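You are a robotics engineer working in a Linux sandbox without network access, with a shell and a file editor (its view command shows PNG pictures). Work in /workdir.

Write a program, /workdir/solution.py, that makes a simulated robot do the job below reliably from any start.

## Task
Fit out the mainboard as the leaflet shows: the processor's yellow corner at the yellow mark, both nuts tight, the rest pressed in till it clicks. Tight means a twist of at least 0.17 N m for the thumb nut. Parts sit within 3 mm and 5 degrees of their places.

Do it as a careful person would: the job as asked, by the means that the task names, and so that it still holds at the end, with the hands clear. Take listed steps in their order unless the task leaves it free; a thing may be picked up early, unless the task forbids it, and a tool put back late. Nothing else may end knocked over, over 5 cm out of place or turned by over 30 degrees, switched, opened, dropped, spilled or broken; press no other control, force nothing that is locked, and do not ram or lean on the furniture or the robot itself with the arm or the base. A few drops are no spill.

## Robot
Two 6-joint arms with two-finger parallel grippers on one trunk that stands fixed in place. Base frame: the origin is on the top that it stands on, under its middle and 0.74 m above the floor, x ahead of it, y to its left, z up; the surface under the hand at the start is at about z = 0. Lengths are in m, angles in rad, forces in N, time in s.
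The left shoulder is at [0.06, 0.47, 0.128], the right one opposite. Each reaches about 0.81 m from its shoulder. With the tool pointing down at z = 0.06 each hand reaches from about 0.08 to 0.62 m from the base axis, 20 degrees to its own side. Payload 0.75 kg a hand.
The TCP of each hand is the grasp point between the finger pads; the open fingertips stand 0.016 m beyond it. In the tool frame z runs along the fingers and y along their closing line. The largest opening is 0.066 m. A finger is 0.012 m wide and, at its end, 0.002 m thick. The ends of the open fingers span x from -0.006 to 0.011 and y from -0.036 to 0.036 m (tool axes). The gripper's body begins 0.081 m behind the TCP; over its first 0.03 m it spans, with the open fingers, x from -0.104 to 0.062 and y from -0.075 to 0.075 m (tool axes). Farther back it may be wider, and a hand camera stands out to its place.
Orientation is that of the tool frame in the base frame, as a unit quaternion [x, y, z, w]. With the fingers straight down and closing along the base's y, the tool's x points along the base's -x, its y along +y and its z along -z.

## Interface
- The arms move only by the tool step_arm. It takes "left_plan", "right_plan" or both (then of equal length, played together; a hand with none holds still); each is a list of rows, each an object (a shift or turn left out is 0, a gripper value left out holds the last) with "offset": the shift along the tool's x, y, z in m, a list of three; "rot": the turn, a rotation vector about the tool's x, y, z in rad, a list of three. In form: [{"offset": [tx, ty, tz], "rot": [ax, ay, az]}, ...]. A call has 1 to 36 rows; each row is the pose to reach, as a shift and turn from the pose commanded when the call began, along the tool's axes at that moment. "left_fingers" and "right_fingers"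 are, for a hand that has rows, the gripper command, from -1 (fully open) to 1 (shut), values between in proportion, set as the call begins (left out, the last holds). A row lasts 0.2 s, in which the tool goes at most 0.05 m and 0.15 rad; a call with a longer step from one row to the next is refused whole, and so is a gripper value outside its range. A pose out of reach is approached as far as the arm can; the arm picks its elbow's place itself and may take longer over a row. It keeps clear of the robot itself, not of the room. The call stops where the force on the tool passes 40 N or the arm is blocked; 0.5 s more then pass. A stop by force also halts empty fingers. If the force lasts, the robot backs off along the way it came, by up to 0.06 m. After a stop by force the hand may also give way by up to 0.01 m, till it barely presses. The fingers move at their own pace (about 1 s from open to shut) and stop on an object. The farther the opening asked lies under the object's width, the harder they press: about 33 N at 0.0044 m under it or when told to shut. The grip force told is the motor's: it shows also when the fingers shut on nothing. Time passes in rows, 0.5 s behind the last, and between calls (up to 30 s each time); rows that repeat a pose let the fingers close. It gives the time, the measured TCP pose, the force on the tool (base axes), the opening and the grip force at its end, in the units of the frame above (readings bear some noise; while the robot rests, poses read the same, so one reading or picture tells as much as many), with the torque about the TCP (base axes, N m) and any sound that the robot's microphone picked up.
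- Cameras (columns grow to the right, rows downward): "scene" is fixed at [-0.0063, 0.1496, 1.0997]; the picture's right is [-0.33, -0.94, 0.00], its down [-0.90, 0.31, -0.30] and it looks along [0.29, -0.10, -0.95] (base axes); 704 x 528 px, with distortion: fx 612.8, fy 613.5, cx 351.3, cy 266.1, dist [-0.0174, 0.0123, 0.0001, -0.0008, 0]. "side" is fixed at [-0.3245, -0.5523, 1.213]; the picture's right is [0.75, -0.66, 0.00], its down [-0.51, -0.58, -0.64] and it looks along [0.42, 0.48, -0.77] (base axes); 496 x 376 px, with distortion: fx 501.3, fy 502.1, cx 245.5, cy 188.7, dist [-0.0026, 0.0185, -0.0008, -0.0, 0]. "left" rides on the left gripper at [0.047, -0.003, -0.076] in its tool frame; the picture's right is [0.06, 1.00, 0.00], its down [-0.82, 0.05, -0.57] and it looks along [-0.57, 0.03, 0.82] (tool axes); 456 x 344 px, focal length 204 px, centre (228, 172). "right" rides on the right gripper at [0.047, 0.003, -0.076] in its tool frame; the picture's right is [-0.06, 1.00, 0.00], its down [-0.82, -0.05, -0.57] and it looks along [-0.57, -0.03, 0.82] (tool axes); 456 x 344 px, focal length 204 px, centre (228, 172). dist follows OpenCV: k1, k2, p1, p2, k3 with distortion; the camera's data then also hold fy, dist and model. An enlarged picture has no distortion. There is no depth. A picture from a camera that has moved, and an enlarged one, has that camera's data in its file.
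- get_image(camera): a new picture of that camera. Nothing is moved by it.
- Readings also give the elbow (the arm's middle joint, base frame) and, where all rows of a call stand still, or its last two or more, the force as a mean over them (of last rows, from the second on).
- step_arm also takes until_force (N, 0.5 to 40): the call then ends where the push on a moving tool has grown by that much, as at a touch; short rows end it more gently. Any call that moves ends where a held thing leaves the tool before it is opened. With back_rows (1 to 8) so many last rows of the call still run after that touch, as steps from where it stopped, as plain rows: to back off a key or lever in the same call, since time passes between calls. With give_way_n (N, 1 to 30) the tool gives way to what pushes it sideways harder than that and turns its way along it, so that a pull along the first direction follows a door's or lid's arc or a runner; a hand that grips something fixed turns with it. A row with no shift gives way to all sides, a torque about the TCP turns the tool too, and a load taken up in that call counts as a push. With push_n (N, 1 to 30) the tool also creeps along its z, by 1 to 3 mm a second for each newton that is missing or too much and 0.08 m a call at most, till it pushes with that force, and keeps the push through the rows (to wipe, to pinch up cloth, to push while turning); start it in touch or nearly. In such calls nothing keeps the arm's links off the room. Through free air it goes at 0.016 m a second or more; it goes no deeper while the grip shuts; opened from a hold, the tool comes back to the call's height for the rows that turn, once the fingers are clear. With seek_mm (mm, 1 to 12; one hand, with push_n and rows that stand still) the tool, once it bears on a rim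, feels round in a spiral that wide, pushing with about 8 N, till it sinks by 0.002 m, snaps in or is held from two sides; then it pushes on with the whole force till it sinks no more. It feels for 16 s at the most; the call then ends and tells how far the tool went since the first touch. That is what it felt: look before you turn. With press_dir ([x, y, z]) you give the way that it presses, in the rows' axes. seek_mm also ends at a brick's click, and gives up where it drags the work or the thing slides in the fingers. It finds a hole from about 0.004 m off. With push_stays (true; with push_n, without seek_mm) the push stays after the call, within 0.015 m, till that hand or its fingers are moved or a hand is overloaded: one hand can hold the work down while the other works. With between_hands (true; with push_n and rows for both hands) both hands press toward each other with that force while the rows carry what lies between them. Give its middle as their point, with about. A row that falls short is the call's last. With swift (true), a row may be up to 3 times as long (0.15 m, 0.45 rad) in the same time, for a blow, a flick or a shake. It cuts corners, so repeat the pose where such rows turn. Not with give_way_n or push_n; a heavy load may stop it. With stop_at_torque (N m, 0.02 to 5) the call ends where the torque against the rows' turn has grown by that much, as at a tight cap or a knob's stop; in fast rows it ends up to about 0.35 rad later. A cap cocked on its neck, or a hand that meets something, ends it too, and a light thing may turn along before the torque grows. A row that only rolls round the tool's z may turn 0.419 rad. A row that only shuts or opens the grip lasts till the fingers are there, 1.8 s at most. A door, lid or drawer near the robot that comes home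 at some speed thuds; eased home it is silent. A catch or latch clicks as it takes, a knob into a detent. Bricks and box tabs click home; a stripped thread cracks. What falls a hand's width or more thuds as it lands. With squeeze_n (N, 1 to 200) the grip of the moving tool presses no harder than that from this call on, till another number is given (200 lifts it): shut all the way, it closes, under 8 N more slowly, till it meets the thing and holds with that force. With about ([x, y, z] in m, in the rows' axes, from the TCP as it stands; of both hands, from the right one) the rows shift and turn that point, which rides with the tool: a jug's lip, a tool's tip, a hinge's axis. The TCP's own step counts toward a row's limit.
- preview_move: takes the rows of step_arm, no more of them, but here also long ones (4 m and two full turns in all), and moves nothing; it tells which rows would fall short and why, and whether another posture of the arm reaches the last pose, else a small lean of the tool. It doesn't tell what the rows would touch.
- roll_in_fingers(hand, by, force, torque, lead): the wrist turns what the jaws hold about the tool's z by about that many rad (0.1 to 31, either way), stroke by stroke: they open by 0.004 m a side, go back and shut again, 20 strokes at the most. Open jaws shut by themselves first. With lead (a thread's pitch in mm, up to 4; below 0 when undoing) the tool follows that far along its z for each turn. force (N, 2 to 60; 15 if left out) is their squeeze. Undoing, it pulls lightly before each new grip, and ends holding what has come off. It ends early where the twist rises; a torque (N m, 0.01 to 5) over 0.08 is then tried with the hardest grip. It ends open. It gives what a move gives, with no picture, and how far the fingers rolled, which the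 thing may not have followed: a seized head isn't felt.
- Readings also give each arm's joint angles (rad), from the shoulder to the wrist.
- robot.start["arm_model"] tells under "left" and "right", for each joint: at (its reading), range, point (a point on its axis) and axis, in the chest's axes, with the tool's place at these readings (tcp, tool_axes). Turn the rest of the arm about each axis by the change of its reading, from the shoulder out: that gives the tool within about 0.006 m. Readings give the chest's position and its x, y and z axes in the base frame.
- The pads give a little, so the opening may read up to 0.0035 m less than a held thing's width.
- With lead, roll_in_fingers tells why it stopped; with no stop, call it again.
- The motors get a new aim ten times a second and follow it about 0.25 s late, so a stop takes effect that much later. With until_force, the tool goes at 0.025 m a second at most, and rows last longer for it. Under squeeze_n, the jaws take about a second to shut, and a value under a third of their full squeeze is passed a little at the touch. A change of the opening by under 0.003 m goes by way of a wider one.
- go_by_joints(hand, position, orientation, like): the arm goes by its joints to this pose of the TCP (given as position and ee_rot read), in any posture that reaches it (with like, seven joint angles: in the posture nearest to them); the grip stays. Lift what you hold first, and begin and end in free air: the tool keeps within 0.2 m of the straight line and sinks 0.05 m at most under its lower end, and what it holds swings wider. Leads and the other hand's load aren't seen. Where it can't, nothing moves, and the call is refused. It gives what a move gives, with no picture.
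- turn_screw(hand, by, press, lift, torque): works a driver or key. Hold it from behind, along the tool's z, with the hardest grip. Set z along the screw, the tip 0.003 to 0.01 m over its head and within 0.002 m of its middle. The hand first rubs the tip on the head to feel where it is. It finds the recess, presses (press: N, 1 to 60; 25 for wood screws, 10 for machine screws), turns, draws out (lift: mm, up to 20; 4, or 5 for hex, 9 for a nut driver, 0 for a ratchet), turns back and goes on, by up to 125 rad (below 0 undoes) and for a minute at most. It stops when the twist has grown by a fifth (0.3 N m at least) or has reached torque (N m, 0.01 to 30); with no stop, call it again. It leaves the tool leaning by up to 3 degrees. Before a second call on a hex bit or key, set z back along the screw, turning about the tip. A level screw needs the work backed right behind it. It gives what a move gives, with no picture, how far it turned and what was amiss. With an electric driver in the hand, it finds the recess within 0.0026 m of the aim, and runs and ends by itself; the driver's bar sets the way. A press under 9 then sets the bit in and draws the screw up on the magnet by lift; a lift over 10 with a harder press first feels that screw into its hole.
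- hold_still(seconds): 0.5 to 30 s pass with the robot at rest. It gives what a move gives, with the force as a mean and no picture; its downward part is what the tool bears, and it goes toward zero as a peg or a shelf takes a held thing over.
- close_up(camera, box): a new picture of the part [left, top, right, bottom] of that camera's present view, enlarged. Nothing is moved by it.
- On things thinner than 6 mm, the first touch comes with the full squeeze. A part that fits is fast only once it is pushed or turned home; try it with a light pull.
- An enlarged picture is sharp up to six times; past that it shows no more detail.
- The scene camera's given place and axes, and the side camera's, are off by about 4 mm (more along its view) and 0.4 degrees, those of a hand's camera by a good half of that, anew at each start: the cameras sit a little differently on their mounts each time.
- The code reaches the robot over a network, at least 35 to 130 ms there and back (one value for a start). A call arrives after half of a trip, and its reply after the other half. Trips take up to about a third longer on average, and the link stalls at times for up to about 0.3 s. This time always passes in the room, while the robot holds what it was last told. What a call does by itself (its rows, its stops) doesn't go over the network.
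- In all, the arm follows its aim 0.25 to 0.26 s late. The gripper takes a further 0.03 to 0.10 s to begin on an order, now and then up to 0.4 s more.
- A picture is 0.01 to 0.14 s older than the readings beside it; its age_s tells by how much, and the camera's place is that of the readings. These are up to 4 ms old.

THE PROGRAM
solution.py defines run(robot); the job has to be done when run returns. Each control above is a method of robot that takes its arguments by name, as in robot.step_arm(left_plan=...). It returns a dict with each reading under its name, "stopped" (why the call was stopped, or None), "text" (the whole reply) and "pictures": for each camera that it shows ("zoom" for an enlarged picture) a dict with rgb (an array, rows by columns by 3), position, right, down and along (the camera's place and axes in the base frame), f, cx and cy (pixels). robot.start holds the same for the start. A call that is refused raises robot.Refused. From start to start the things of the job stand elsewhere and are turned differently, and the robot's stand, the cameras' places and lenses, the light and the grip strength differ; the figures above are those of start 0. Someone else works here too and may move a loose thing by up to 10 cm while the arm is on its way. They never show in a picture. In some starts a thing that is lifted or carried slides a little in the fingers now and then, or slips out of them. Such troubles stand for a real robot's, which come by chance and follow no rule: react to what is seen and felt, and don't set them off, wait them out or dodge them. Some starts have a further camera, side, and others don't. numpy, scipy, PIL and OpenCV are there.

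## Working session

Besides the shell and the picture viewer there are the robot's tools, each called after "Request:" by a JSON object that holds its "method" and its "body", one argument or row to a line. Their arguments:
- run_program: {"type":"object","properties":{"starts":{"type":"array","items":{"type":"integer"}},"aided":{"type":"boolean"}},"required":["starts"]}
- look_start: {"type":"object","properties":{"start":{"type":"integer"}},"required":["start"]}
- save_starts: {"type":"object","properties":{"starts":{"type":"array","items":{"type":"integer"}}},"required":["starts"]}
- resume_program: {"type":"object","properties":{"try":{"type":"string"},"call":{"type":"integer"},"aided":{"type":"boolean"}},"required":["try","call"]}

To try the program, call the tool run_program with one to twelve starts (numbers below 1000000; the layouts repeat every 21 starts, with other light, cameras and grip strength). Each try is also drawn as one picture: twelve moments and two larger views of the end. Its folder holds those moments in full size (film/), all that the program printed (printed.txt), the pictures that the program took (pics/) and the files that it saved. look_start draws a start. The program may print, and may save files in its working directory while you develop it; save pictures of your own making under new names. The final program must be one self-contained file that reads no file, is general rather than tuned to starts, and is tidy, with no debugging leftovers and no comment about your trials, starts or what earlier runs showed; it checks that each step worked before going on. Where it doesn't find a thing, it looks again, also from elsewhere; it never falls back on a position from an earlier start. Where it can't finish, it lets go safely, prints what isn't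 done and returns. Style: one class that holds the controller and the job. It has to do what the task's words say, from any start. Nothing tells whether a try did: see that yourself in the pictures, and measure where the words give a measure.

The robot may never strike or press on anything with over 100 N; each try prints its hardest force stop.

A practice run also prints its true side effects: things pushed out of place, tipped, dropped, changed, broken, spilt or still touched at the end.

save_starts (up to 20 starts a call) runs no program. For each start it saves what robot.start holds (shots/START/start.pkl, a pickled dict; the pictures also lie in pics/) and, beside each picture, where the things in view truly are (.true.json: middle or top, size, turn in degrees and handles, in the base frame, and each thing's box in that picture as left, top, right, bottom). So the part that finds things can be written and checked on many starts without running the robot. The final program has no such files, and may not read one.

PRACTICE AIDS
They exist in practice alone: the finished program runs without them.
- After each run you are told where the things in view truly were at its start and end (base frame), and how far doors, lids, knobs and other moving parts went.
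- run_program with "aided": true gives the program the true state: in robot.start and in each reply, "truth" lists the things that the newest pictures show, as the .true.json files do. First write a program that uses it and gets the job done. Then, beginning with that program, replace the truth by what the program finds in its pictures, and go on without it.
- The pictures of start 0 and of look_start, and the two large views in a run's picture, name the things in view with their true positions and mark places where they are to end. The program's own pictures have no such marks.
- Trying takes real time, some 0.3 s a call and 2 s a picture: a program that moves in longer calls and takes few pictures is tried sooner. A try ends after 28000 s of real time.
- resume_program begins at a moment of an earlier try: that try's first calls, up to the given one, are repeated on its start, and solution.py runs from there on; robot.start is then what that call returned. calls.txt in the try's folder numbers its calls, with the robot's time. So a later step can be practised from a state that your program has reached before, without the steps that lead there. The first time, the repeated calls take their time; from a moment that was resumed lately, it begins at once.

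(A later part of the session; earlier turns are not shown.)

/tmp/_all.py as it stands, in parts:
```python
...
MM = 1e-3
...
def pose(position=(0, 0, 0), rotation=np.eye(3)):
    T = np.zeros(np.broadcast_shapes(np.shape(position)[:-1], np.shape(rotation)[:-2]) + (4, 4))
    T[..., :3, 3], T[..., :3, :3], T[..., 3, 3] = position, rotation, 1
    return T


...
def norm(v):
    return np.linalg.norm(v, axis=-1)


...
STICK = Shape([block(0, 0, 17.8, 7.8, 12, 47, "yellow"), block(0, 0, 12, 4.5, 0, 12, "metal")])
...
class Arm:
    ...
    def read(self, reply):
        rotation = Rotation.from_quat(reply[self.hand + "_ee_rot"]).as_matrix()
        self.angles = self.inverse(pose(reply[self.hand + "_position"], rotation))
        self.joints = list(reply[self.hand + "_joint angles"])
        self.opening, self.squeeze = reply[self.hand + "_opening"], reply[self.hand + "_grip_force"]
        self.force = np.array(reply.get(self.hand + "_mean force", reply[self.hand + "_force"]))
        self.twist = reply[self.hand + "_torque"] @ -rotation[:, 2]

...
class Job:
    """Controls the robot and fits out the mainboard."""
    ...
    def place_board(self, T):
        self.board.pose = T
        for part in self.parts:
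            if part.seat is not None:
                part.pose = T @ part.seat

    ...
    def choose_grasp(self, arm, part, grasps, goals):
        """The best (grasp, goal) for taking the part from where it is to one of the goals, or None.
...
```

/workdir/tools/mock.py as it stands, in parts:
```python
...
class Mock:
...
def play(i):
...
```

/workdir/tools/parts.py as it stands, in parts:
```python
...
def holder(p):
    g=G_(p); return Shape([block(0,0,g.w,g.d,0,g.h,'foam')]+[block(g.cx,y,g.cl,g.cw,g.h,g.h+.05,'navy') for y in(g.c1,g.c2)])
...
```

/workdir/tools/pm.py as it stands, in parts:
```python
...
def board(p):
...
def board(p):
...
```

View /tmp/a.png

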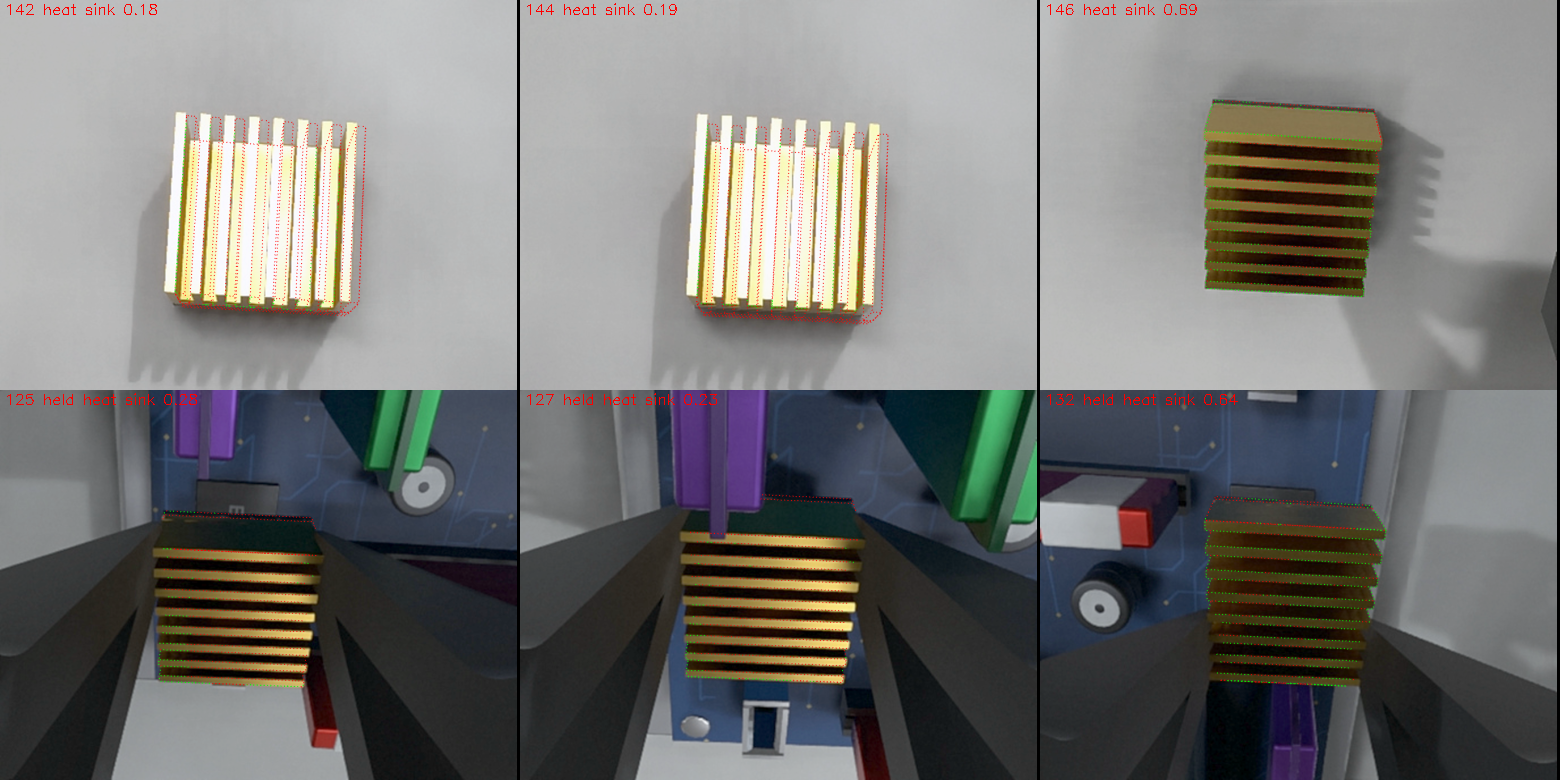

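```bash
cd /workdir && cat src/c_vision.py; sed -n 1,48p src/b_models.py | cut -c1-200
```

```text
# ---------------------------------------------------------------- pictures

def tone(rgb):
    """Chroma and log brightness of white-balanced colours."""
    lifted = rgb + 7.0
    total = lifted.sum(-1)
    return lifted / total[..., None] - 1 / 3, np.log(total / 3)


CHROMA, BRIGHTNESS = tone(np.array([c for c, _ in COLOURS.values()], float))
STRAY = np.array([s for _, s in COLOURS.values()])


def chroma_misfit(chroma, colour):
    """Squared, scaled distance of a chroma from that of a colour, which may be paler or deeper."""
    wanted = CHROMA[colour]
    size = np.sum(wanted * wanted, -1)
    depth = np.clip(np.sum(chroma * wanted, -1) / (size + 1e-9), 0.55, 1.5)
    return np.sum((chroma - depth[..., None] * wanted) ** 2, -1) / (0.035 ** 2 + 0.03 * size)


def tint_of(rgb):
    """The colour cast of a picture, from its bright, nearly grey pixels."""
    pixels = rgb.reshape(-1, 3)[::7] + 1.0
    total = pixels.sum(1)
    grey = (total > np.percentile(total, 60)) & (pixels.max(1) < 250)
    grey &= abs(pixels / total[:, None] - 1 / 3).max(1) < 0.07
    tint = np.median(pixels[grey], 0) if grey.any() else np.ones(3)
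    return tint / tint.mean()


class View:
    """A picture with its camera. The camera's z looks ahead, its x to the right and its y down.

    `blinds` are the parts of the robot that stand in the picture, as (shape, pose) pairs.
    """

    def __init__(self, picture, tint=(1, 1, 1), blinds=()):
        self.blinds = list(blinds)
        self.rgb = picture["rgb"].astype(np.float32) / np.float32(tint)
        self.size = np.array(self.rgb.shape[1::-1])
        self.f, self.centre = picture["f"], np.array([picture["cx"], picture["cy"]])
        axes = np.array([picture["right"], picture["down"], picture["along"]]).T
        self.pose = pose(picture["position"], Rotation.from_matrix(axes).as_matrix())

    def project(self, points):
        local = apply(inv(self.pose), points)
        return self.centre + self.f * local[..., :2] / np.maximum(local[..., 2:], 1e-4)

    def rays(self, pixels):
        flat = (np.asarray(pixels) - self.centre) / self.f
        return np.concatenate([flat, np.ones_like(flat[..., :1])], -1) @ self.pose[:3, :3].T

    def on_level(self, pixels, z):
        rays = self.rays(pixels)
        return self.pose[:3, 3] + rays * (z - self.pose[2, 3]) / np.minimum(rays[..., 2:], -1e-6)

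    def holds(self, pixels, margin=0):
        return np.all((pixels >= margin) & (pixels <= self.size - margin), -1)

    def hidden(self, pixels, things=()):
        """Which of the pixels lie outside the picture, or show the robot or one of these (shape, pose) pairs."""
        mask = np.zeros(self.size[::-1], np.uint8)
        for shape, T in [*things, *self.blinds]:
            for low, high, _, _ in shape.solids:
                corners = np.clip(self.project(apply(T, np.vstack([low, high]) * MM)), -30000, 30000)
                cv2.fillConvexPoly(mask, cv2.convexHull(corners.astype(np.int32)), 1)
        at = np.clip(pixels, 0, self.size - 1).astype(int)
        return (mask[at[..., 1], at[..., 0]] > 0) | ~self.holds(pixels)

    def sample(self, pixels):
        at = (pixels - 0.5).astype(np.float32)
        return cv2.remap(self.rgb, at[..., 0], at[..., 1], cv2.INTER_LINEAR, borderMode=cv2.BORDER_REPLICATE)


class Outline:
    """Points on the edges of a thing that a view should show, with the colours on both sides."""

    def __init__(self, view, shape, T, others=(), spacing=5.0):
        eye = view.pose[:3, 3]
        facing = shape.planes[:, :3] @ apply(inv(T), eye) > shape.planes[:, 3]
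        front = facing[shape.edges[:, 2]].astype(int) + facing[shape.edges[:, 3]]
        edges = shape.edges[(front == 1) | ((front == 2) & (shape.edges[:, 4] == 0))]
        ends = apply(T, shape.corners)[edges[:, :2]]
        depth = np.maximum(apply(inv(view.pose), ends)[..., 2].min(1), 0.03)
        length = np.minimum(norm(np.diff(view.project(ends), axis=1)[:, 0]),
                            view.f * norm(ends[:, 1] - ends[:, 0]) / depth)
        count = np.floor(length / spacing + np.arange(len(edges)) * 0.618 % 1).astype(int)
        edge = np.repeat(np.arange(len(edges)), count)
        share = (np.arange(len(edge)) - np.repeat(np.cumsum(count) - count, count) + 0.5) / count[edge]
        along = (ends[:, 1] - ends[:, 0])[edge]
        points = ends[edge, 0] + along * share[:, None]
        pixels = view.project(points)
        keep = view.holds(pixels, 4)
        edge, share, along, points, pixels = (a[keep] for a in (edge, share, along, points, pixels))
        tangent = view.project(points + along * 1e-3) - pixels
        across = tangent[:, ::-1] * (1, -1) / (norm(tangent)[:, None] + 1e-12)
        rays = np.vstack([points - eye, view.rays(pixels - 1.3 * across), view.rays(pixels + 1.3 * across)])
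        far, colour, normal, _ = (a.reshape(3, len(points), *a.shape[1:])
                                  for a in cast([(shape, T), *others, *view.blinds], eye, rays))
        crease = colour[1] == colour[2]
        keep = ((far[0] > 1 - 0.3 * MM / norm(points - eye)) & (colour[1:] != HIDDEN).all(0)
                & ~(crease & (np.sum(normal[1] * normal[2], 1) > 0.7)))
        a, b = (shape.planes[edges[edge[keep], k], :3] @ T[:3, :3].T for k in (2, 3))
        self.view, self.outward = view, (a + b) / (1 + np.sum(a * b, 1, keepdims=True))
        self.ends, self.share = edges[edge[keep], :2], share[keep]
        self.points, self.pixels, self.across = points[keep], pixels[keep], across[keep]
        self.sides = colour[1:, keep]
        contrast = (norm(CHROMA[self.sides[0]] - CHROMA[self.sides[1]]) / 0.1
                    + abs(BRIGHTNESS[self.sides[0]] - BRIGHTNESS[self.sides[1]]))
        self.weight = np.clip(contrast, 0.25, 1)

    def search(self, reach, most=4):
        """The best colour steps across each point: their offsets in pixels and how well they suit."""
        steps = np.arange(-reach - 3, reach + 4)
        line = self.pixels[:, None] + steps[:, None] * self.across[:, None]
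        tangent = self.across[:, None, ::-1] * (1, -1)
        rgb = sum(self.view.sample(line + k * tangent) for k in (-2, -1, 0, 1, 2)) / 5
        slope = norm(rgb[:, 2:] - rgb[:, :-2])
        before, here, after = slope[:, 1:-3], slope[:, 2:-2], slope[:, 3:-1]
        chroma, bright = tone(rgb)
        a, b = self.sides[:, :, None]
        hue = (np.exp(-0.5 * chroma_misfit(chroma[:, 1:-5], a)) + 0.1) * \
              (np.exp(-0.5 * chroma_misfit(chroma[:, 5:-1], b)) + 0.1) / 1.21
        step = bright[:, 5:-1] - bright[:, 1:-5] - BRIGHTNESS[b] + BRIGHTNESS[a]
        shade = np.exp(-0.5 * step ** 2 / (STRAY[a] ** 2 + STRAY[b] ** 2))
        faint = 8 + 0.12 * rgb[:, 3:-3].mean(2)
        merit = hue * shade * here ** 2 / (here ** 2 + faint ** 2) * ((here > before) & (here >= after))
        offset = steps[3:-3] + 0.5 * (before - after) / np.minimum(before - 2 * here + after, -1e-6)
        best = np.argsort(-merit, 1)[:, :most]
        merit = np.take_along_axis(merit, best, 1)
        return np.where(merit > 0, np.take_along_axis(offset, best, 1), 0), merit

    def slopes(self):
        """Pixels across the edge for each metre that a point moves."""
        local = apply(inv(self.view.pose), self.points)
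        inner = np.c_[self.across, -np.sum(self.across * local[:, :2], 1) / local[:, 2]]
        return (self.view.f / local[:, 2:] * inner) @ self.view.pose[:3, :3].T


class Fit:
    """The pose of a thing that best explains its edges in some views, near a guess.

    spread holds, as columns, the steps of one standard deviation that the guess may be off by.
    Two more unknowns let all solids be a little larger or smaller, and bright areas bleed into dark ones.
    score is the share of the expected edges that were found; covariance tells what is left unsure.
    """

    SWELL, BLEED = 0.2 * MM, 0.3

    def __init__(self, views, shape, guess, spread, others=(), tries=400):
        self.pose, self.score, self.count, self.covariance = guess, 0.0, 0, spread @ spread.T
        random = np.random.RandomState(0)
        spread = np.c_[spread, np.zeros((6, 2))]
        self.state = state = np.zeros(spread.shape[1])
        for stage in range(4):
            wide = stage < 2 and tries > 0
            slopes, offsets, merits, weights = [], [], [], []
            for view in views:
                outline = Outline(view, shape, self.pose, others, 8.0 if wide else 4.0)
                if not len(outline.points):
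                    continue
                across = outline.slopes()
                slope = np.c_[across, np.cross(outline.points - self.pose[:3, 3], across)] @ spread
                slope[:, -2] = self.SWELL * np.sum(across * outline.outward, 1)
                slope[:, -1] = self.BLEED * np.clip(np.subtract(*BRIGHTNESS[outline.sides]), -1, 1)
                reach = int(np.clip(2.5 * np.percentile(norm(slope), 80) / (1 + 2 * stage), 5, 45)) if wide else 4
                offset, merit = outline.search(reach, 6 if wide else 2)
                slopes.append(slope), offsets.append(offset), merits.append(merit), weights.append(outline.weight)
            if sum(map(len, slopes)) < 8:
                self.score = 0.0
                return
            self.slope, self.offset, self.merit, self.weight = map(np.concatenate, (slopes, offsets, merits, weights))
            self.offset += (self.slope[:, :-2] @ state[:-2])[:, None]
            self.trust = min(0.35, 60 / self.weight.sum())
            starts, blurs = state[None], (1.2, 0.8, 0.6, 0.6)
            if wide:
                blur = float(np.clip(np.percentile(norm(self.slope), 80) / (3 + 6 * stage), 1.5, 6))
                starts = state + np.vstack([0 * state, random.randn(tries, len(state)) / (1 + 2 * stage)])
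                starts = starts[np.r_[0, np.argsort(-self.likelihood(starts, blur))[:14]]]
                blurs = np.geomspace(blur, 1.0, 8)
            for blur in blurs:
                starts, firmness = self.improve(starts, blur)
            best = np.argmax(self.likelihood(starts, blur))
            state = starts[best]
            self.pose = nudged(guess, spread @ state)
        self.covariance = spread @ np.linalg.inv(firmness[best]) @ spread.T
        self.count = self.weight.sum()
        self.score = np.minimum(2 * self.pulls(state[None], 0.9)[1].max(2)[0], 1) @ self.weight / self.count
        self.state = state

    def pulls(self, states, blur):
        miss = self.offset - (states @ self.slope.T)[:, :, None]
        return miss, self.merit * np.exp(-0.5 * (miss / blur) ** 2)

    def likelihood(self, states, blur):
        found = np.log(0.08 + self.pulls(states, blur)[1].sum(2)) @ self.weight
        return self.trust * found - 0.5 * np.sum(states ** 2, 1)

    def improve(self, states, blur):
        miss, pull = self.pulls(states, blur)
        pull = pull / (0.08 + pull.sum(2, keepdims=True)) * (self.weight * self.trust / blur ** 2)[:, None]
        firmness = np.eye(states.shape[1]) + (self.slope.T * pull.sum(2)[:, None]) @ self.slope
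        force = np.sum(pull * miss, 2) @ self.slope - states
        return states + np.linalg.solve(firmness, force[..., None])[..., 0], firmness


def spread(shift, angle, rise=None, lean=None):
    """Standard deviations (mm, degrees) of a pose: sideways, in yaw, in height and in tilt."""
    rise, lean = shift if rise is None else rise, angle if lean is None else lean
    return np.diag([shift * MM, shift * MM, rise * MM, lean * DEG, lean * DEG, angle * DEG])


def locate(view, shape, guess, doubt, others, tries):
    """A fit in one view that puts little trust in how large the thing looks."""
    slack = np.r_[0.5 * MM / (shape.high - shape.low).max() * (apply(guess, shape.middle) - view.pose[:3, 3]), 0, 0, 0]
    fit = Fit([view], shape, guess, np.c_[doubt, slack], others, tries)
    fit.pose = nudged(fit.pose, -slack * fit.state[doubt.shape[1]])
    return fit


# ---------------------------------------------------------------- the kit (mm)

SIDES = (-1, 1)


def board_solids():
    """The board on its rig; x and y run as on the leaflet's view from above."""
    solids = [block(0, 0, 200, 200, 0, 7.6, "white/metal"), block(0, 0, 180, 180, 18.4, 20, "blue"),
              block(-22, 22, 44.1, 44.1, 20, 22.8, "black/navy"), block(-22, 22, 34.9, 34.9, 22.8, 22.9, "pins"),
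              prism([(-54, -10), (-44.9, -10), (-54, -0.9)], 20, 20.1, "yellow"),
              block(37, -69, 19.8, 19.8, 20, 21.8, "black/navy"),
              block(73, -68, 16.7, 9.3, 20, 33, "metal/mirror"), block(73, -68, 14.4, 7, 33, 33.05, "navy"),
              block(21, -30, 4.8, 4.8, 20, 22.3, "white/metal"), disc(21, -30, 1, 22.3, 27.2, "gold", 6)]
    solids += [block(-80, y, 19.8, 20.8, 20, 35.6, "metal/mirror") for y in (5, 32, 59)]
    solids += [block(x, 18, 8.7, 135.7, 20, 26.9, "black/navy") for x in (45, 75)]
    solids += [block(-36, y, 87.7, 8.7, 20, 26.9, "black/navy") for y in (-48, -76)]
    for a in SIDES:
        solids += [disc(84 * a, 84 * b, 3.1, 20, 21.1, "metal", 12) for b in SIDES]
        solids += [disc(-22 + a * (11.5 + 7.5 * k), 81.1, 2.85, 20, 25.6, "metal/mirror", 8) for k in range(4)]
        solids += [block(-22 + 21.05 * a, 22, 2, 44.1, 22.8, 25.7, "black/navy")]
        solids += [block(-22 + 15.5 * b, 22 + 21.05 * a, 13.1, 2, 22.8, 25.7, "black/navy") for b in SIDES]
        solids += [disc(-22, 22 + 43 * a, 5.4, 20, 30.6, "metal/mirror"),
                   disc(-22, 22 + 43 * a, 2.4, 30.6, 51.5, "metal", 12)]
    return solids


BOARD = Shape(board_solids())
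HOLDER = Shape([block(0, 0, 119.8, 223.8, 0.6, 16, "foam"), block(46, 30, 13, 5.5, 16, 16.05, "navy")]
               + [block(0, y, 84, 3.25, 16, 16.05, "navy") for y in (-60, -100)]
               + [block(x, 30, 3.25, 132, 16, 16.05, "navy") for x in (-30, 10)])
REST = Shape([block(0, 0, 30, 30, -14, 0, "copper")])
PROCESSOR = Shape([block(0, 0, 37.6, 37.6, 0, 1.3, "moss"), block(0, 0, 29.9, 29.9, 1.3, 6, "metal"),
                   prism([(-14.9, -14.9), (-5.3, -14.9), (-14.9, -5.3)], 6, 6.05, "yellow")])
COOLER = Shape([block(0, 0, 52, 51.7, 4.5, 9.5, "copper"), block(0, 0, 52, 51.7, 9.5, 36.5, "fins"),
                block(0, 0, 21.6, 104, 2.8, 5, "metal"), block(0, 0, 28, 28, 0, 4.5, "copper")]
               + [disc(0, 43 * a, 3.7, 5, 5.05, "hole", 12) for a in SIDES]
               + [disc(20 * a, 20 * b, 1.4, 36.5, 42.7, "metal", 6) for a in SIDES for b in SIDES])
NUT = Shape([disc(0, 0, 12.05, 5.4, 15.8, "gold", 24), disc(0, 0, 6.4, 0, 5.4, "gold"),
             disc(0, 0, 2.82, 15.8, 15.85, "bore", 12), disc(0, 0, 2.82, -0.05, 0, "bore", 12)])
PITCH, THREAD = 0.7 * MM, 4.05 * MM
FAN = Shape([block(0, 0, 49.8, 49.8, 0.1, 14.9, "black"), disc(0, 0, 22, 14.9, 14.92, "blades", 24),
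             disc(0, 0, 9.75, 14.9, 15, "orange")]
            + [disc(20 * a, 20 * b, 2.3, 14.9, 14.95, "navy", 10) for a in SIDES for b in SIDES])
BEEPER = Shape([disc(0, 0, 6.92, 0, 12.5, "black", 20), disc(0, 0, 4.5, 12.5, 13.05, "white/black"),
                disc(0, 0, 1.08, 13.05, 13.1, "black", 8), disc(0, 0, 1.3, -0.05, 0, "navy", 8)])
SINK = Shape([block(0, 0, 27.9, 27.9, 0.2, 2.2, "black"), block(0, 0, 27.9, 27.9, 2.2, 4.7, "groove/gold"),
```

```bash
cd /workdir && cat src/a_geometry.py
```

```text
import collections
import contextlib
import functools
import itertools

import cv2
import numpy as np
from scipy.spatial.transform import Rotation

MM = 1e-3
DEG = np.pi / 180
X, Y, UP = np.eye(3)


# ---------------------------------------------------------------- rigid poses

def turn(vector):
    return Rotation.from_rotvec(vector).as_matrix()


def swing(start, end):
    """The shortest turn from one direction to another."""
    axis = np.cross(start, end) + (1e-9, 0, 0)
    return turn(axis / norm(axis) * np.arctan2(norm(axis), start @ end))


def pose(position=(0, 0, 0), rotation=np.eye(3)):
    T = np.zeros(np.broadcast_shapes(np.shape(position)[:-1], np.shape(rotation)[:-2]) + (4, 4))
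    T[..., :3, 3], T[..., :3, :3], T[..., 3, 3] = position, rotation, 1
    return T


def flat_pose(x, y, z=0.0, yaw=0.0):
    return pose((x, y, z), turn(UP * yaw))


def yawed(T, turns):
    """The pose turned about the vertical in steps of 15 degrees, for a thing that looks the same in so many turns."""
    return [flat_pose(0, 0, 0, k * np.pi / 12) @ T for k in range(24 // turns)]


def inv(T):
    back = np.swapaxes(T[..., :3, :3], -1, -2)
    return pose(-(back @ T[..., :3, 3:])[..., 0], back)


def apply(T, points):
    return np.asarray(points) @ T[:3, :3].T + T[:3, 3]


def shifted(T, vector):
    return pose(T[..., :3, 3] + vector, T[..., :3, :3])


def nudged(T, step):
    """The pose shifted by step[:3] and turned about its own origin by step[3:], in the outer axes."""
    return pose(T[..., :3, 3] + step[..., :3], turn(step[..., 3:]) @ T[..., :3, :3])


def gap(A, B):
    """The step for which nudged(B, step) is A."""
    angle = Rotation.from_matrix(A[..., :3, :3] @ np.swapaxes(B[..., :3, :3], -1, -2)).as_rotvec()
    return np.concatenate([A[..., :3, 3] - B[..., :3, 3], angle], -1)


def lever(arm):
    """The matrix that turns a step at one point of a rigid body into the step at a point `arm` farther on."""
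    return np.block([[np.eye(3), np.cross(np.eye(3), arm).T], [np.zeros((3, 3)), np.eye(3)]])


def yaw_of(T):
    return np.arctan2(T[1, 0], T[0, 0])


def norm(v):
    return np.linalg.norm(v, axis=-1)


# ---------------------------------------------------------------- shapes

# Colour as seen beside a table of brightness 200, and how far the log of the brightness may stray.
COLOURS = {
    "table": ((200, 200, 200), 0.3), "white": ((190, 190, 190), 0.5), "metal": ((125, 125, 125), 0.65),
    "black": ((44, 44, 45), 0.5), "foam": ((62, 62, 68), 0.45), "blue": ((44, 70, 111), 0.35),
    "gold": ((135, 107, 39), 0.55), "yellow": ((205, 168, 38), 0.55), "orange": ((190, 96, 36), 0.6),
    "red": ((85, 15, 12), 0.65), "green": ((28, 110, 46), 0.55), "moss": ((42, 88, 56), 0.5),
    "purple": ((85, 44, 128), 0.55), "copper": ((125, 84, 52), 0.5), "pins": ((96, 80, 44), 0.5),
    "bore": ((48, 30, 8), 0.7), "navy": ((14, 17, 25), 0.55), "mirror": ((27, 46, 76), 0.5),
    "blades": ((100, 52, 22), 0.7), "hole": ((90, 90, 90), 0.7), "fins": ((110, 110, 110), 0.7),
    "groove": ((68, 47, 13), 0.7), "hidden": ((0, 0, 0), 9.0),
}
COLOUR_ID = {name: i for i, name in enumerate(COLOURS)}
TABLE, FINS, HIDDEN = (COLOUR_ID[name] for name in ("table", "fins", "hidden"))


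def prism(outline, z0, z1, colour, smooth=False):
    outline = np.asarray(outline, float)
    return np.c_[outline, np.full(len(outline), z0)], np.c_[outline, np.full(len(outline), z1)], colour, smooth


def slab(x0, x1, y0, y1, z0, z1, colour):
    return prism([(x0, y0), (x1, y0), (x1, y1), (x0, y1)], z0, z1, colour)


def block(x, y, width, depth, z0, z1, colour):
    return slab(x - width / 2, x + width / 2, y - depth / 2, y + depth / 2, z0, z1, colour)


def disc(x, y, radius, z0, z1, colour, sides=16):
    a = np.arange(sides) * 2 * np.pi / sides
    r = radius * (1 + 3.3 / sides ** 2)
    return prism(np.c_[x + r * np.cos(a), y + r * np.sin(a)], z0, z1, colour, True)


def taper(lower, upper):
    """A solid that runs from the bottom outline of one prism to the top outline of another."""
    return lower[0], upper[1], lower[2], lower[3]


class Shape:
    """A rigid thing made of convex solids, given in mm. A colour "a/b" is a on top and b on the sides."""

    def __init__(self, solids):
        corners, planes, self.first, edges, colours = [], [], [], [], []
        for low, high, colour, smooth in solids:
            n, v, p = len(low), len(corners), len(planes)
            low, high = low * MM, high * MM
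            corners += [*low, *high]
            sides = np.cross(np.roll(low, -1, 0) - low, high - low)
            normals = np.vstack([sides / norm(sides)[:, None], -UP, UP])
            planes += list(np.c_[normals, np.sum(normals * np.vstack([low, low[0], high[0]]), 1)])
            self.first.append(p)
            top, _, side = colour.partition("/")
            colours += [COLOUR_ID[side or top]] * (n + 1) + [COLOUR_ID[top]]
            for i in range(n):
                j = (i + 1) % n
                edges += [(v + i, v + j, p + i, p + n, 0), (v + n + i, v + n + j, p + i, p + n + 1, 0),
                          (v + j, v + n + j, p + i, p + j, smooth)]
        self.solids = solids
        self.corners, self.planes = np.array(corners), np.array(planes)
        self.edges, self.colours = np.array(edges, int), np.array(colours)
        self.last = self.first[1:] + [len(planes)]
        self.bounds = np.array([(np.vstack(s[:2]).min(0), np.vstack(s[:2]).max(0)) for s in solids]) * MM
        self.low, self.high = self.corners.min(0), self.corners.max(0)
        self.middle = (self.low + self.high) / 2

    def cast(self, origin, rays):
        """How far along each ray the shape is first met, and on which of its planes."""
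        far, which = np.full(len(rays), np.inf), np.zeros(len(rays), int)
        towards = self.bounds.mean(1) - origin
        reach = norm(self.bounds[:, 1] - self.bounds[:, 0]) / 2
        near = (towards @ (rays / norm(rays)[:, None]).T) ** 2 > (norm(towards) ** 2 - reach ** 2)[:, None]
        room = self.planes[:, 3] - self.planes[:, :3] @ origin
        for mask, a, b in zip(near, self.first, self.last):
            i = np.flatnonzero(mask)
            if not len(i):
                continue
            slope = rays[i] @ self.planes[a:b, :3].T + 1e-12
            t = room[a:b] / slope
            enter = np.where(slope < 0, t, -np.inf)
            start = enter.max(1)
            hit = (start < np.where(slope > 0, t, np.inf).min(1)) & (start > 0) & (start < far[i])
            far[i[hit]], which[i[hit]] = start[hit], a + enter[hit].argmax(1)
        return far, which

    def distance(self, points, limit):
        """The least distance from the points to the shape (below zero inside it), or the limit if that is less."""
        reach = max(limit, 1e-9)
        points = points[np.all((points > self.low - reach) & (points < self.high + reach), 1)]
        if len(points):
            boxed = norm(np.maximum(np.maximum(self.bounds[:, 0] - points[:, None],
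                                               points[:, None] - self.bounds[:, 1]), 0))
            for k in np.flatnonzero(boxed.min(0) < reach):
                near = boxed[:, k] < reach
                planes = self.planes[self.first[k]:self.last[k]]
                beyond = (points[near] @ planes[:, :3].T - planes[:, 3]).max(1)
                limit = np.where(beyond > 0, np.maximum(beyond, boxed[near, k]), beyond).min(initial=limit)
        return limit

    def resting(self, down):
        """The pose in which it rests over the origin with this direction of its own pointing down."""
        R = swing(down, -UP)
        return pose(-R @ self.middle * (1, 1, 0) - UP * (self.corners @ R[2]).min(), R)

    def skin(self, spacing):
        """Points on the sides of the solids, at most `spacing` mm apart."""
        points = []
        for low, high, _, _ in self.solids:
            for share in np.linspace(0, 1, 2 + int(norm(high - low).max() / spacing)):
                ring = low + (high - low) * share
                for a, b in zip(ring, np.roll(ring, -1, 0)):
                    points += list(np.linspace(a, b, 1 + int(norm(b - a) / spacing), endpoint=False))
        return np.array(points) * MM


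def cast(things, origin, rays):
    """Distance, colour, normal and number of what each ray meets first among (shape, pose) pairs."""
    far, colour = np.full(len(rays), np.inf), np.full(len(rays), TABLE)
    normal, number = np.zeros((len(rays), 3)), np.full(len(rays), -1)
    for k, (shape, T) in enumerate(things):
        t, which = shape.cast(apply(inv(T), origin), rays @ T[:3, :3])
        hit = t < far
        far[hit], colour[hit], number[hit] = t[hit], shape.colours[which[hit]], k
        normal[hit] = shape.planes[which[hit], :3] @ T[:3, :3].T
    return far, colour, normal, number
```

```bash
cd /workdir && cp -r src /tmp/src_ctx12a && cat /tmp/ed.py && cat /tmp/sum.sh && sed -n 1,200p tools/mock.py | cut -c1-220 | head -90; sed -n 66,100p src/b_models.py
```

```text
def sub(f,a,b,n=1):
    f='/workdir/src/'+f if f[0]!='/' else f
    s=open(f).read(); assert s.count(a)>=1,(f,a); open(f,'w').write(s.replace(a,b) if n==0 else s.replace(a,b,n))
cd /workdir; for i in "$@"; do OMP_NUM_THREADS=1 python3 tools/mock.py $i 2>&1 | tr '\n' ';' | cut -c1-600; echo;  grep -E "TROU|Error|recover|File" /tmp/mock$i/log.txt | sed 's/\[[^]]*\]//' | uniq -c | head -6 | cut -c1-200; done
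"""mock.py start... : runs solution.py against a kinematic stand-in (oracle vision, no physics); for logic and planning only"""
import sys, os, pickle, time, glob, json, numpy as np
sys.path.insert(0,'/workdir/tools'); from lay import layout
src=open('/workdir/solution.py').read(); G={'__name__':'sol'}; exec(compile(src,'/workdir/solution.py','exec'),G); globals().update({k:v for k,v in G.items() if k!='__name__'})
SH={'processor':PROCESSOR,'processor cooler':COOLER,'thumb nut':NUT,'beeper':BEEPER,'cooler fan':FAN,'memory module':MEMORY,'network card':NETWORK_CARD,'sound card':SOUND_CARD,'chip heat sink':SINK,'boot stick':STICK,'ma
def tpose(t):
    R=turn(UP*(t['yaw']+90*('memory' in t['name']))*DEG)@turn([t['tilt']*DEG,0,0]); return pose(np.array(t['centre'])-R@[0,0,t['size'][2]/2],R)
KIT=kit()
class Mock:
    class Refused(Exception): pass
    def __init__(s,i):
        s.start=pickle.load(open(f'/workdir/shots/{i}/start.pkl','rb')); s.start['truth']=layout(i); s.t=0; s.n=0
        s.arm={h:Arm(h,s.start) for h in('left','right')}; s.T={h:a.forward(a.angles) for h,a in s.arm.items()}; s.open={h:.066 for h in s.arm}; s.held={h:None for h in s.arm}
        s.cmd={h:a.forward(a.angles-np.array([0,.014,.01,0,0,0])) for h,a in s.arm.items()}
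        s.things=[[SH[t['name']],tpose(t),t['name']] for t in s.start['truth'] if t['name'] in SH]
        s.board=[x for x in s.things if x[0] is BOARD][0]; s.board[1][2,3]=0
    def reply(s,text='',stopped=None):
        r={'time':s.t,'stopped':stopped,'text':text}
        for h,T in s.T.items():
            r.update({h+'_position':list(T[:3,3]),h+'_ee_rot':list(Rotation.from_matrix(T[:3,:3]).as_quat()),h+'_opening':s.open[h],h+'_grip_force':30*bool(s.held[h]),h+'_force':[0,0,0],h+'_torque':[0,0,0],h+'_joint angl
        return r
    def put(s,h,T):
        s.T[h]=T
        if s.held[h]: s.held[h][0][1]=T@s.held[h][1]
    def fingers(s,h,o):
        T=s.T[h]
        if s.held[h]:
            if o>s.open[h]: s.held[h]=None; s.open[h]=o
            return
        for x in s.things:
            if x[0] in(BOARD,HOLDER): continue
            L=inv(x[1])@T; w=0
            for dz in np.arange(.015,.006,-.001):
              for sg in(1,-1):
                far,_=x[0].cast(apply(L,[.002+(dz*1e3%3-1)*.001,sg*s.open[h]/2,dz]),np.array([L[:3,:3]@[0,-sg,0]]))
                if far[0]<s.open[h]: w=max(w,2*(s.open[h]/2-far[0]))
            if w>o: s.open[h]=w; s.held[h]=(x,inv(T)@x[1]); return
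        s.open[h]=o
    def step_arm(s,**k):
        text=''; stopped=None
        for h in s.arm:
            rows=k.get(h+'_plan')
            if not rows: continue
            if not 1<=len(rows)<=36: raise s.Refused('rows')
            if h+'_fingers' in k: s.fingers(h,.033*(1-k[h+'_fingers']))
            T0=s.cmd[h]; prev=T0; m=3 if k.get('swift') else 1
            for row in rows:
                A=pose(k.get('about',(0,0,0))); T=T0@A@pose(row.get('offset',(0,0,0)),turn(row.get('rot',(0,0,0))))@inv(A); g=gap(inv(prev)@T,np.eye(4))
                if norm(g[:3])>.05*m or (norm(g[3:])>.15*m and not(norm(g[3:5])<1e-3 and abs(g[5])<.419)): raise s.Refused('long step %s'%g)
                a=s.arm[h]; q=a.inverse(T)
                if (q<a.low).any() or (q>a.high).any() or norm(gap(a.forward(q),T))>1e-3: text='out of reach %s'%q; break
                s.cmd[h]=T; s.put(h,a.forward(np.clip(a.inverse(s.T[h]),q+np.array([0,.014,.01,0,0,0])-a.PLAY,q+np.array([0,.014,.01,0,0,0])+a.PLAY))); prev=T; s.t+=.2
            text+=s.push(h)
            if 'until_force' in k: stopped='touch'
        s.t+=.6; return s.reply(text,stopped)
    def push(s,h):
        if s.held[h]:
            P=s.held[h][0][1]
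            for p in KIT:
                S=s.board[1]@p.seats[0]
                if p.shape is s.held[h][0][0] and norm((S-P)[:2,3])<.009 and P[2,3]<S[2,3]+1e-4:
                    s.put(h,shifted(s.T[h],(S-P)[:3,3])); return 'heard: snap' if p.force else ''
        return ''
    def go_by_joints(s,hand,position,orientation,like): s.cmd[hand]=pose(position,Rotation.from_quat(orientation).as_matrix()); return s.reply()
    def hold_still(s,seconds): s.t+=seconds; return s.reply()
    def roll_in_fingers(s,hand,**k): s.t+=5; s.held[hand]=None; s.open[hand]=.032; return s.reply('the twist rose')
    def pic(s,camera):
        p=dict(s.start['pictures'][camera])
        if camera in s.arm: C=s.T[camera]@s.arm[camera].mount; p.update(position=C[:3,3],right=C[:3,0],down=C[:3,1],along=C[:3,2])
        return p
    def get_image(s,camera): return {'pictures':{camera:s.pic(camera)}}
    def close_up(s,camera,box): return {'text':'','pictures':{'zoom':s.pic(camera)}}
def play(i):
    m=Mock(i)
    class Oracle:
        def __init__(s,views,shape,guess,spread,others=(),tries=0):
            c=[x[1] for x in m.things if x[0] is shape and norm((x[1]-guess)[:3,3])<.03]; s.pose=guess; s.score=.8*bool(c); s.count=99; s.state=np.zeros(spread.shape[1]); s.covariance=np.diag([.2*MM]*3+[.2*DEG]*3)**2
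            if c:
                T=min(c,key=lambda T:norm((T-guess)[:3,3])); n={NUT:12,BEEPER:12,FAN:4,SINK:2,COOLER:2,STICK:2}.get(shape,1)
                s.pose=min((T@flat_pose(0,0,0,2*np.pi*k/n) for k in range(n)),key=lambda T:norm(gap(T,guess)[3:]))
    def find(s,p):
        if not s.confirm(p): p.lose(); s.survey([p]); assert s.confirm(p)
    G['Job'].find=find
    def survey(s,wanted):
        s.park(s.right); s.park(s.left); s.place_board(m.board[1]); s.log('SURVEY'); s.overview=1
        if s.holder.pose is None: s.holder.pose=[x[1] for x in m.things if x[0] is STICK][0]@pose((-.046,-.03,-.005)); s.leaflets=[Thing(LEAFLET,flat_pose(.62,.18))]
        for p in wanted:
            c=[x[1] for x in m.things if x[0] is p.shape and not any(q.pose is not None and norm((q.pose-x[1])[:3,3])<.004 for q in s.parts)]
            if c: p.pose,p.merit=c[0],1
    def tighten(s,arm,part,seat,top): return True
ARM_BASE = Shape([disc(0, 0, 108, 0, 22, "hidden"), disc(0, 0, 85, 22, 175, "hidden")])
LINK = Shape([disc(0, 0, 48, -40, 340, "hidden")])
POLE = Shape([disc(0, 0, 48, 0, 30, "hidden"), disc(0, 0, 20, 30, 500, "hidden")])
LEAFLET = Shape([taper(block(0, 0, 193, 420, 0, 0, "hidden"), block(42, 0, 8, 420, 270, 270, "hidden"))])

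# Places on a leaflet's face (sideways and up the sheet) that are printed on, and that are blank.
PRINTED = ([(100 * a + u, 42 + w) for a in SIDES for u, w in ((0, 0), (22, 0), (-22, 0), (0, 20), (0, -18))]
           + [(u, w) for u in (-150, -50, 50, 150) for w in (125, 215)])
BLANK = ([(a * u, w) for a in SIDES for u in (25, 175) for w in (15, 42, 65)]
         + [(a * 205, w) for a in SIDES for w in (42, 125, 215)] + [(u, 285) for u in (-60, -120, -180)])

# Cross-sections of a finger in tool axes: z, the span in x, and the span in y beyond half the opening.
FINGER = [(-72, -20, 20, 7, 27), (-50, -28, 28, 6.7, 26), (-23, -18, 16.5, 4, 15), (16, -3, 6.5, 0, 1.5)]
HAND_BODY = Shape([slab(-18, 21, -75, 75, -98, -72, "hidden"), slab(40, 62, -12, 12, -96, -70, "hidden"),
                   slab(-112, 30, -26, 26, -138, -93, "hidden"), slab(-27, 27, -35, 35, -225, -138, "hidden")])


def fingers(opening, grow=0.0):
    solids, half = [], opening / MM / 2
    for side in SIDES:
        cuts = [slab(x0 - grow, x1 + grow, *sorted((side * (half + y0 - grow), side * (half + y1 + grow))),
                     z + grow * (z > 0), z + grow * (z > 0), "hidden") for z, x0, x1, y0, y1 in FINGER]
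        solids += [taper(a, b) for a, b in zip(cuts, cuts[1:])]
    return Shape(solids)


@functools.lru_cache(maxsize=None)
def cached_skin(opening, spacing):
    return np.vstack([fingers(opening * MM).skin(spacing), HAND_BODY.skin(3 * spacing)])


def hand_skin(opening, spacing):
    return cached_skin(round(opening / MM), spacing)
```

```bash
cd /workdir && cat > /tmp/u2.py <<'E'
import sys; sys.argv=['x']; src=open('/workdir/tools/mock.py').read().split("def play(")[0]; exec(src)
# how far (mm) each holder part could lie farther from the left shoulder and still be taken
for i in range(20):
    m=Mock(i); s=Job(m); s.log=lambda *a:None; s.place_board(m.board[1]); out=[]
    s.holder.pose=[x[1] for x in m.things if x[0] is STICK][0]@pose((-.046,-.03,-.005))
    used=[]
    for p in s.parts:
        c=[x for x in m.things if x[0] is p.shape and not any(x is u for u in used)]; p.pose=c[0][1]; used.append(c[0])
    for p in s.parts:
        if p.pose[2,2]<.9: continue
        d=(p.pose[:3,3]-s.left.shoulder)*(1,1,0); r=norm(d); d/=r; goals=[s.board.pose@t for t in p.seats]; ok=None
        if r<.5: continue
        for k in range(40,-21,-5):
            s.left.errors[:3]=-d*k*MM
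            if s.choose_grasp(s.left,p,p.grasps,goals[:2]): ok=k; break
        if ok is None or ok<40: out.append('%s r%.0f:%s'%(p.name[:12],r*1e3,ok))
    print(i,*out,flush=True)
E
OMP_NUM_THREADS=1 timeout 560 python3 /tmp/u2.py
```

```text
0
1
2 second memor r646:10 boot stick r677:25
3 second memor r625:30
4
5 second memor r623:0
6 second memor r630:20
7 second memor r632:30
8
9
10 second memor r626:10 boot stick r658:35
11 second memor r605:35
12 second memor r613:15
13
14 boot stick r657:25
15
16 second memor r636:25 boot stick r665:35
17
18 second memor r627:10
19 second memor r605:35
```

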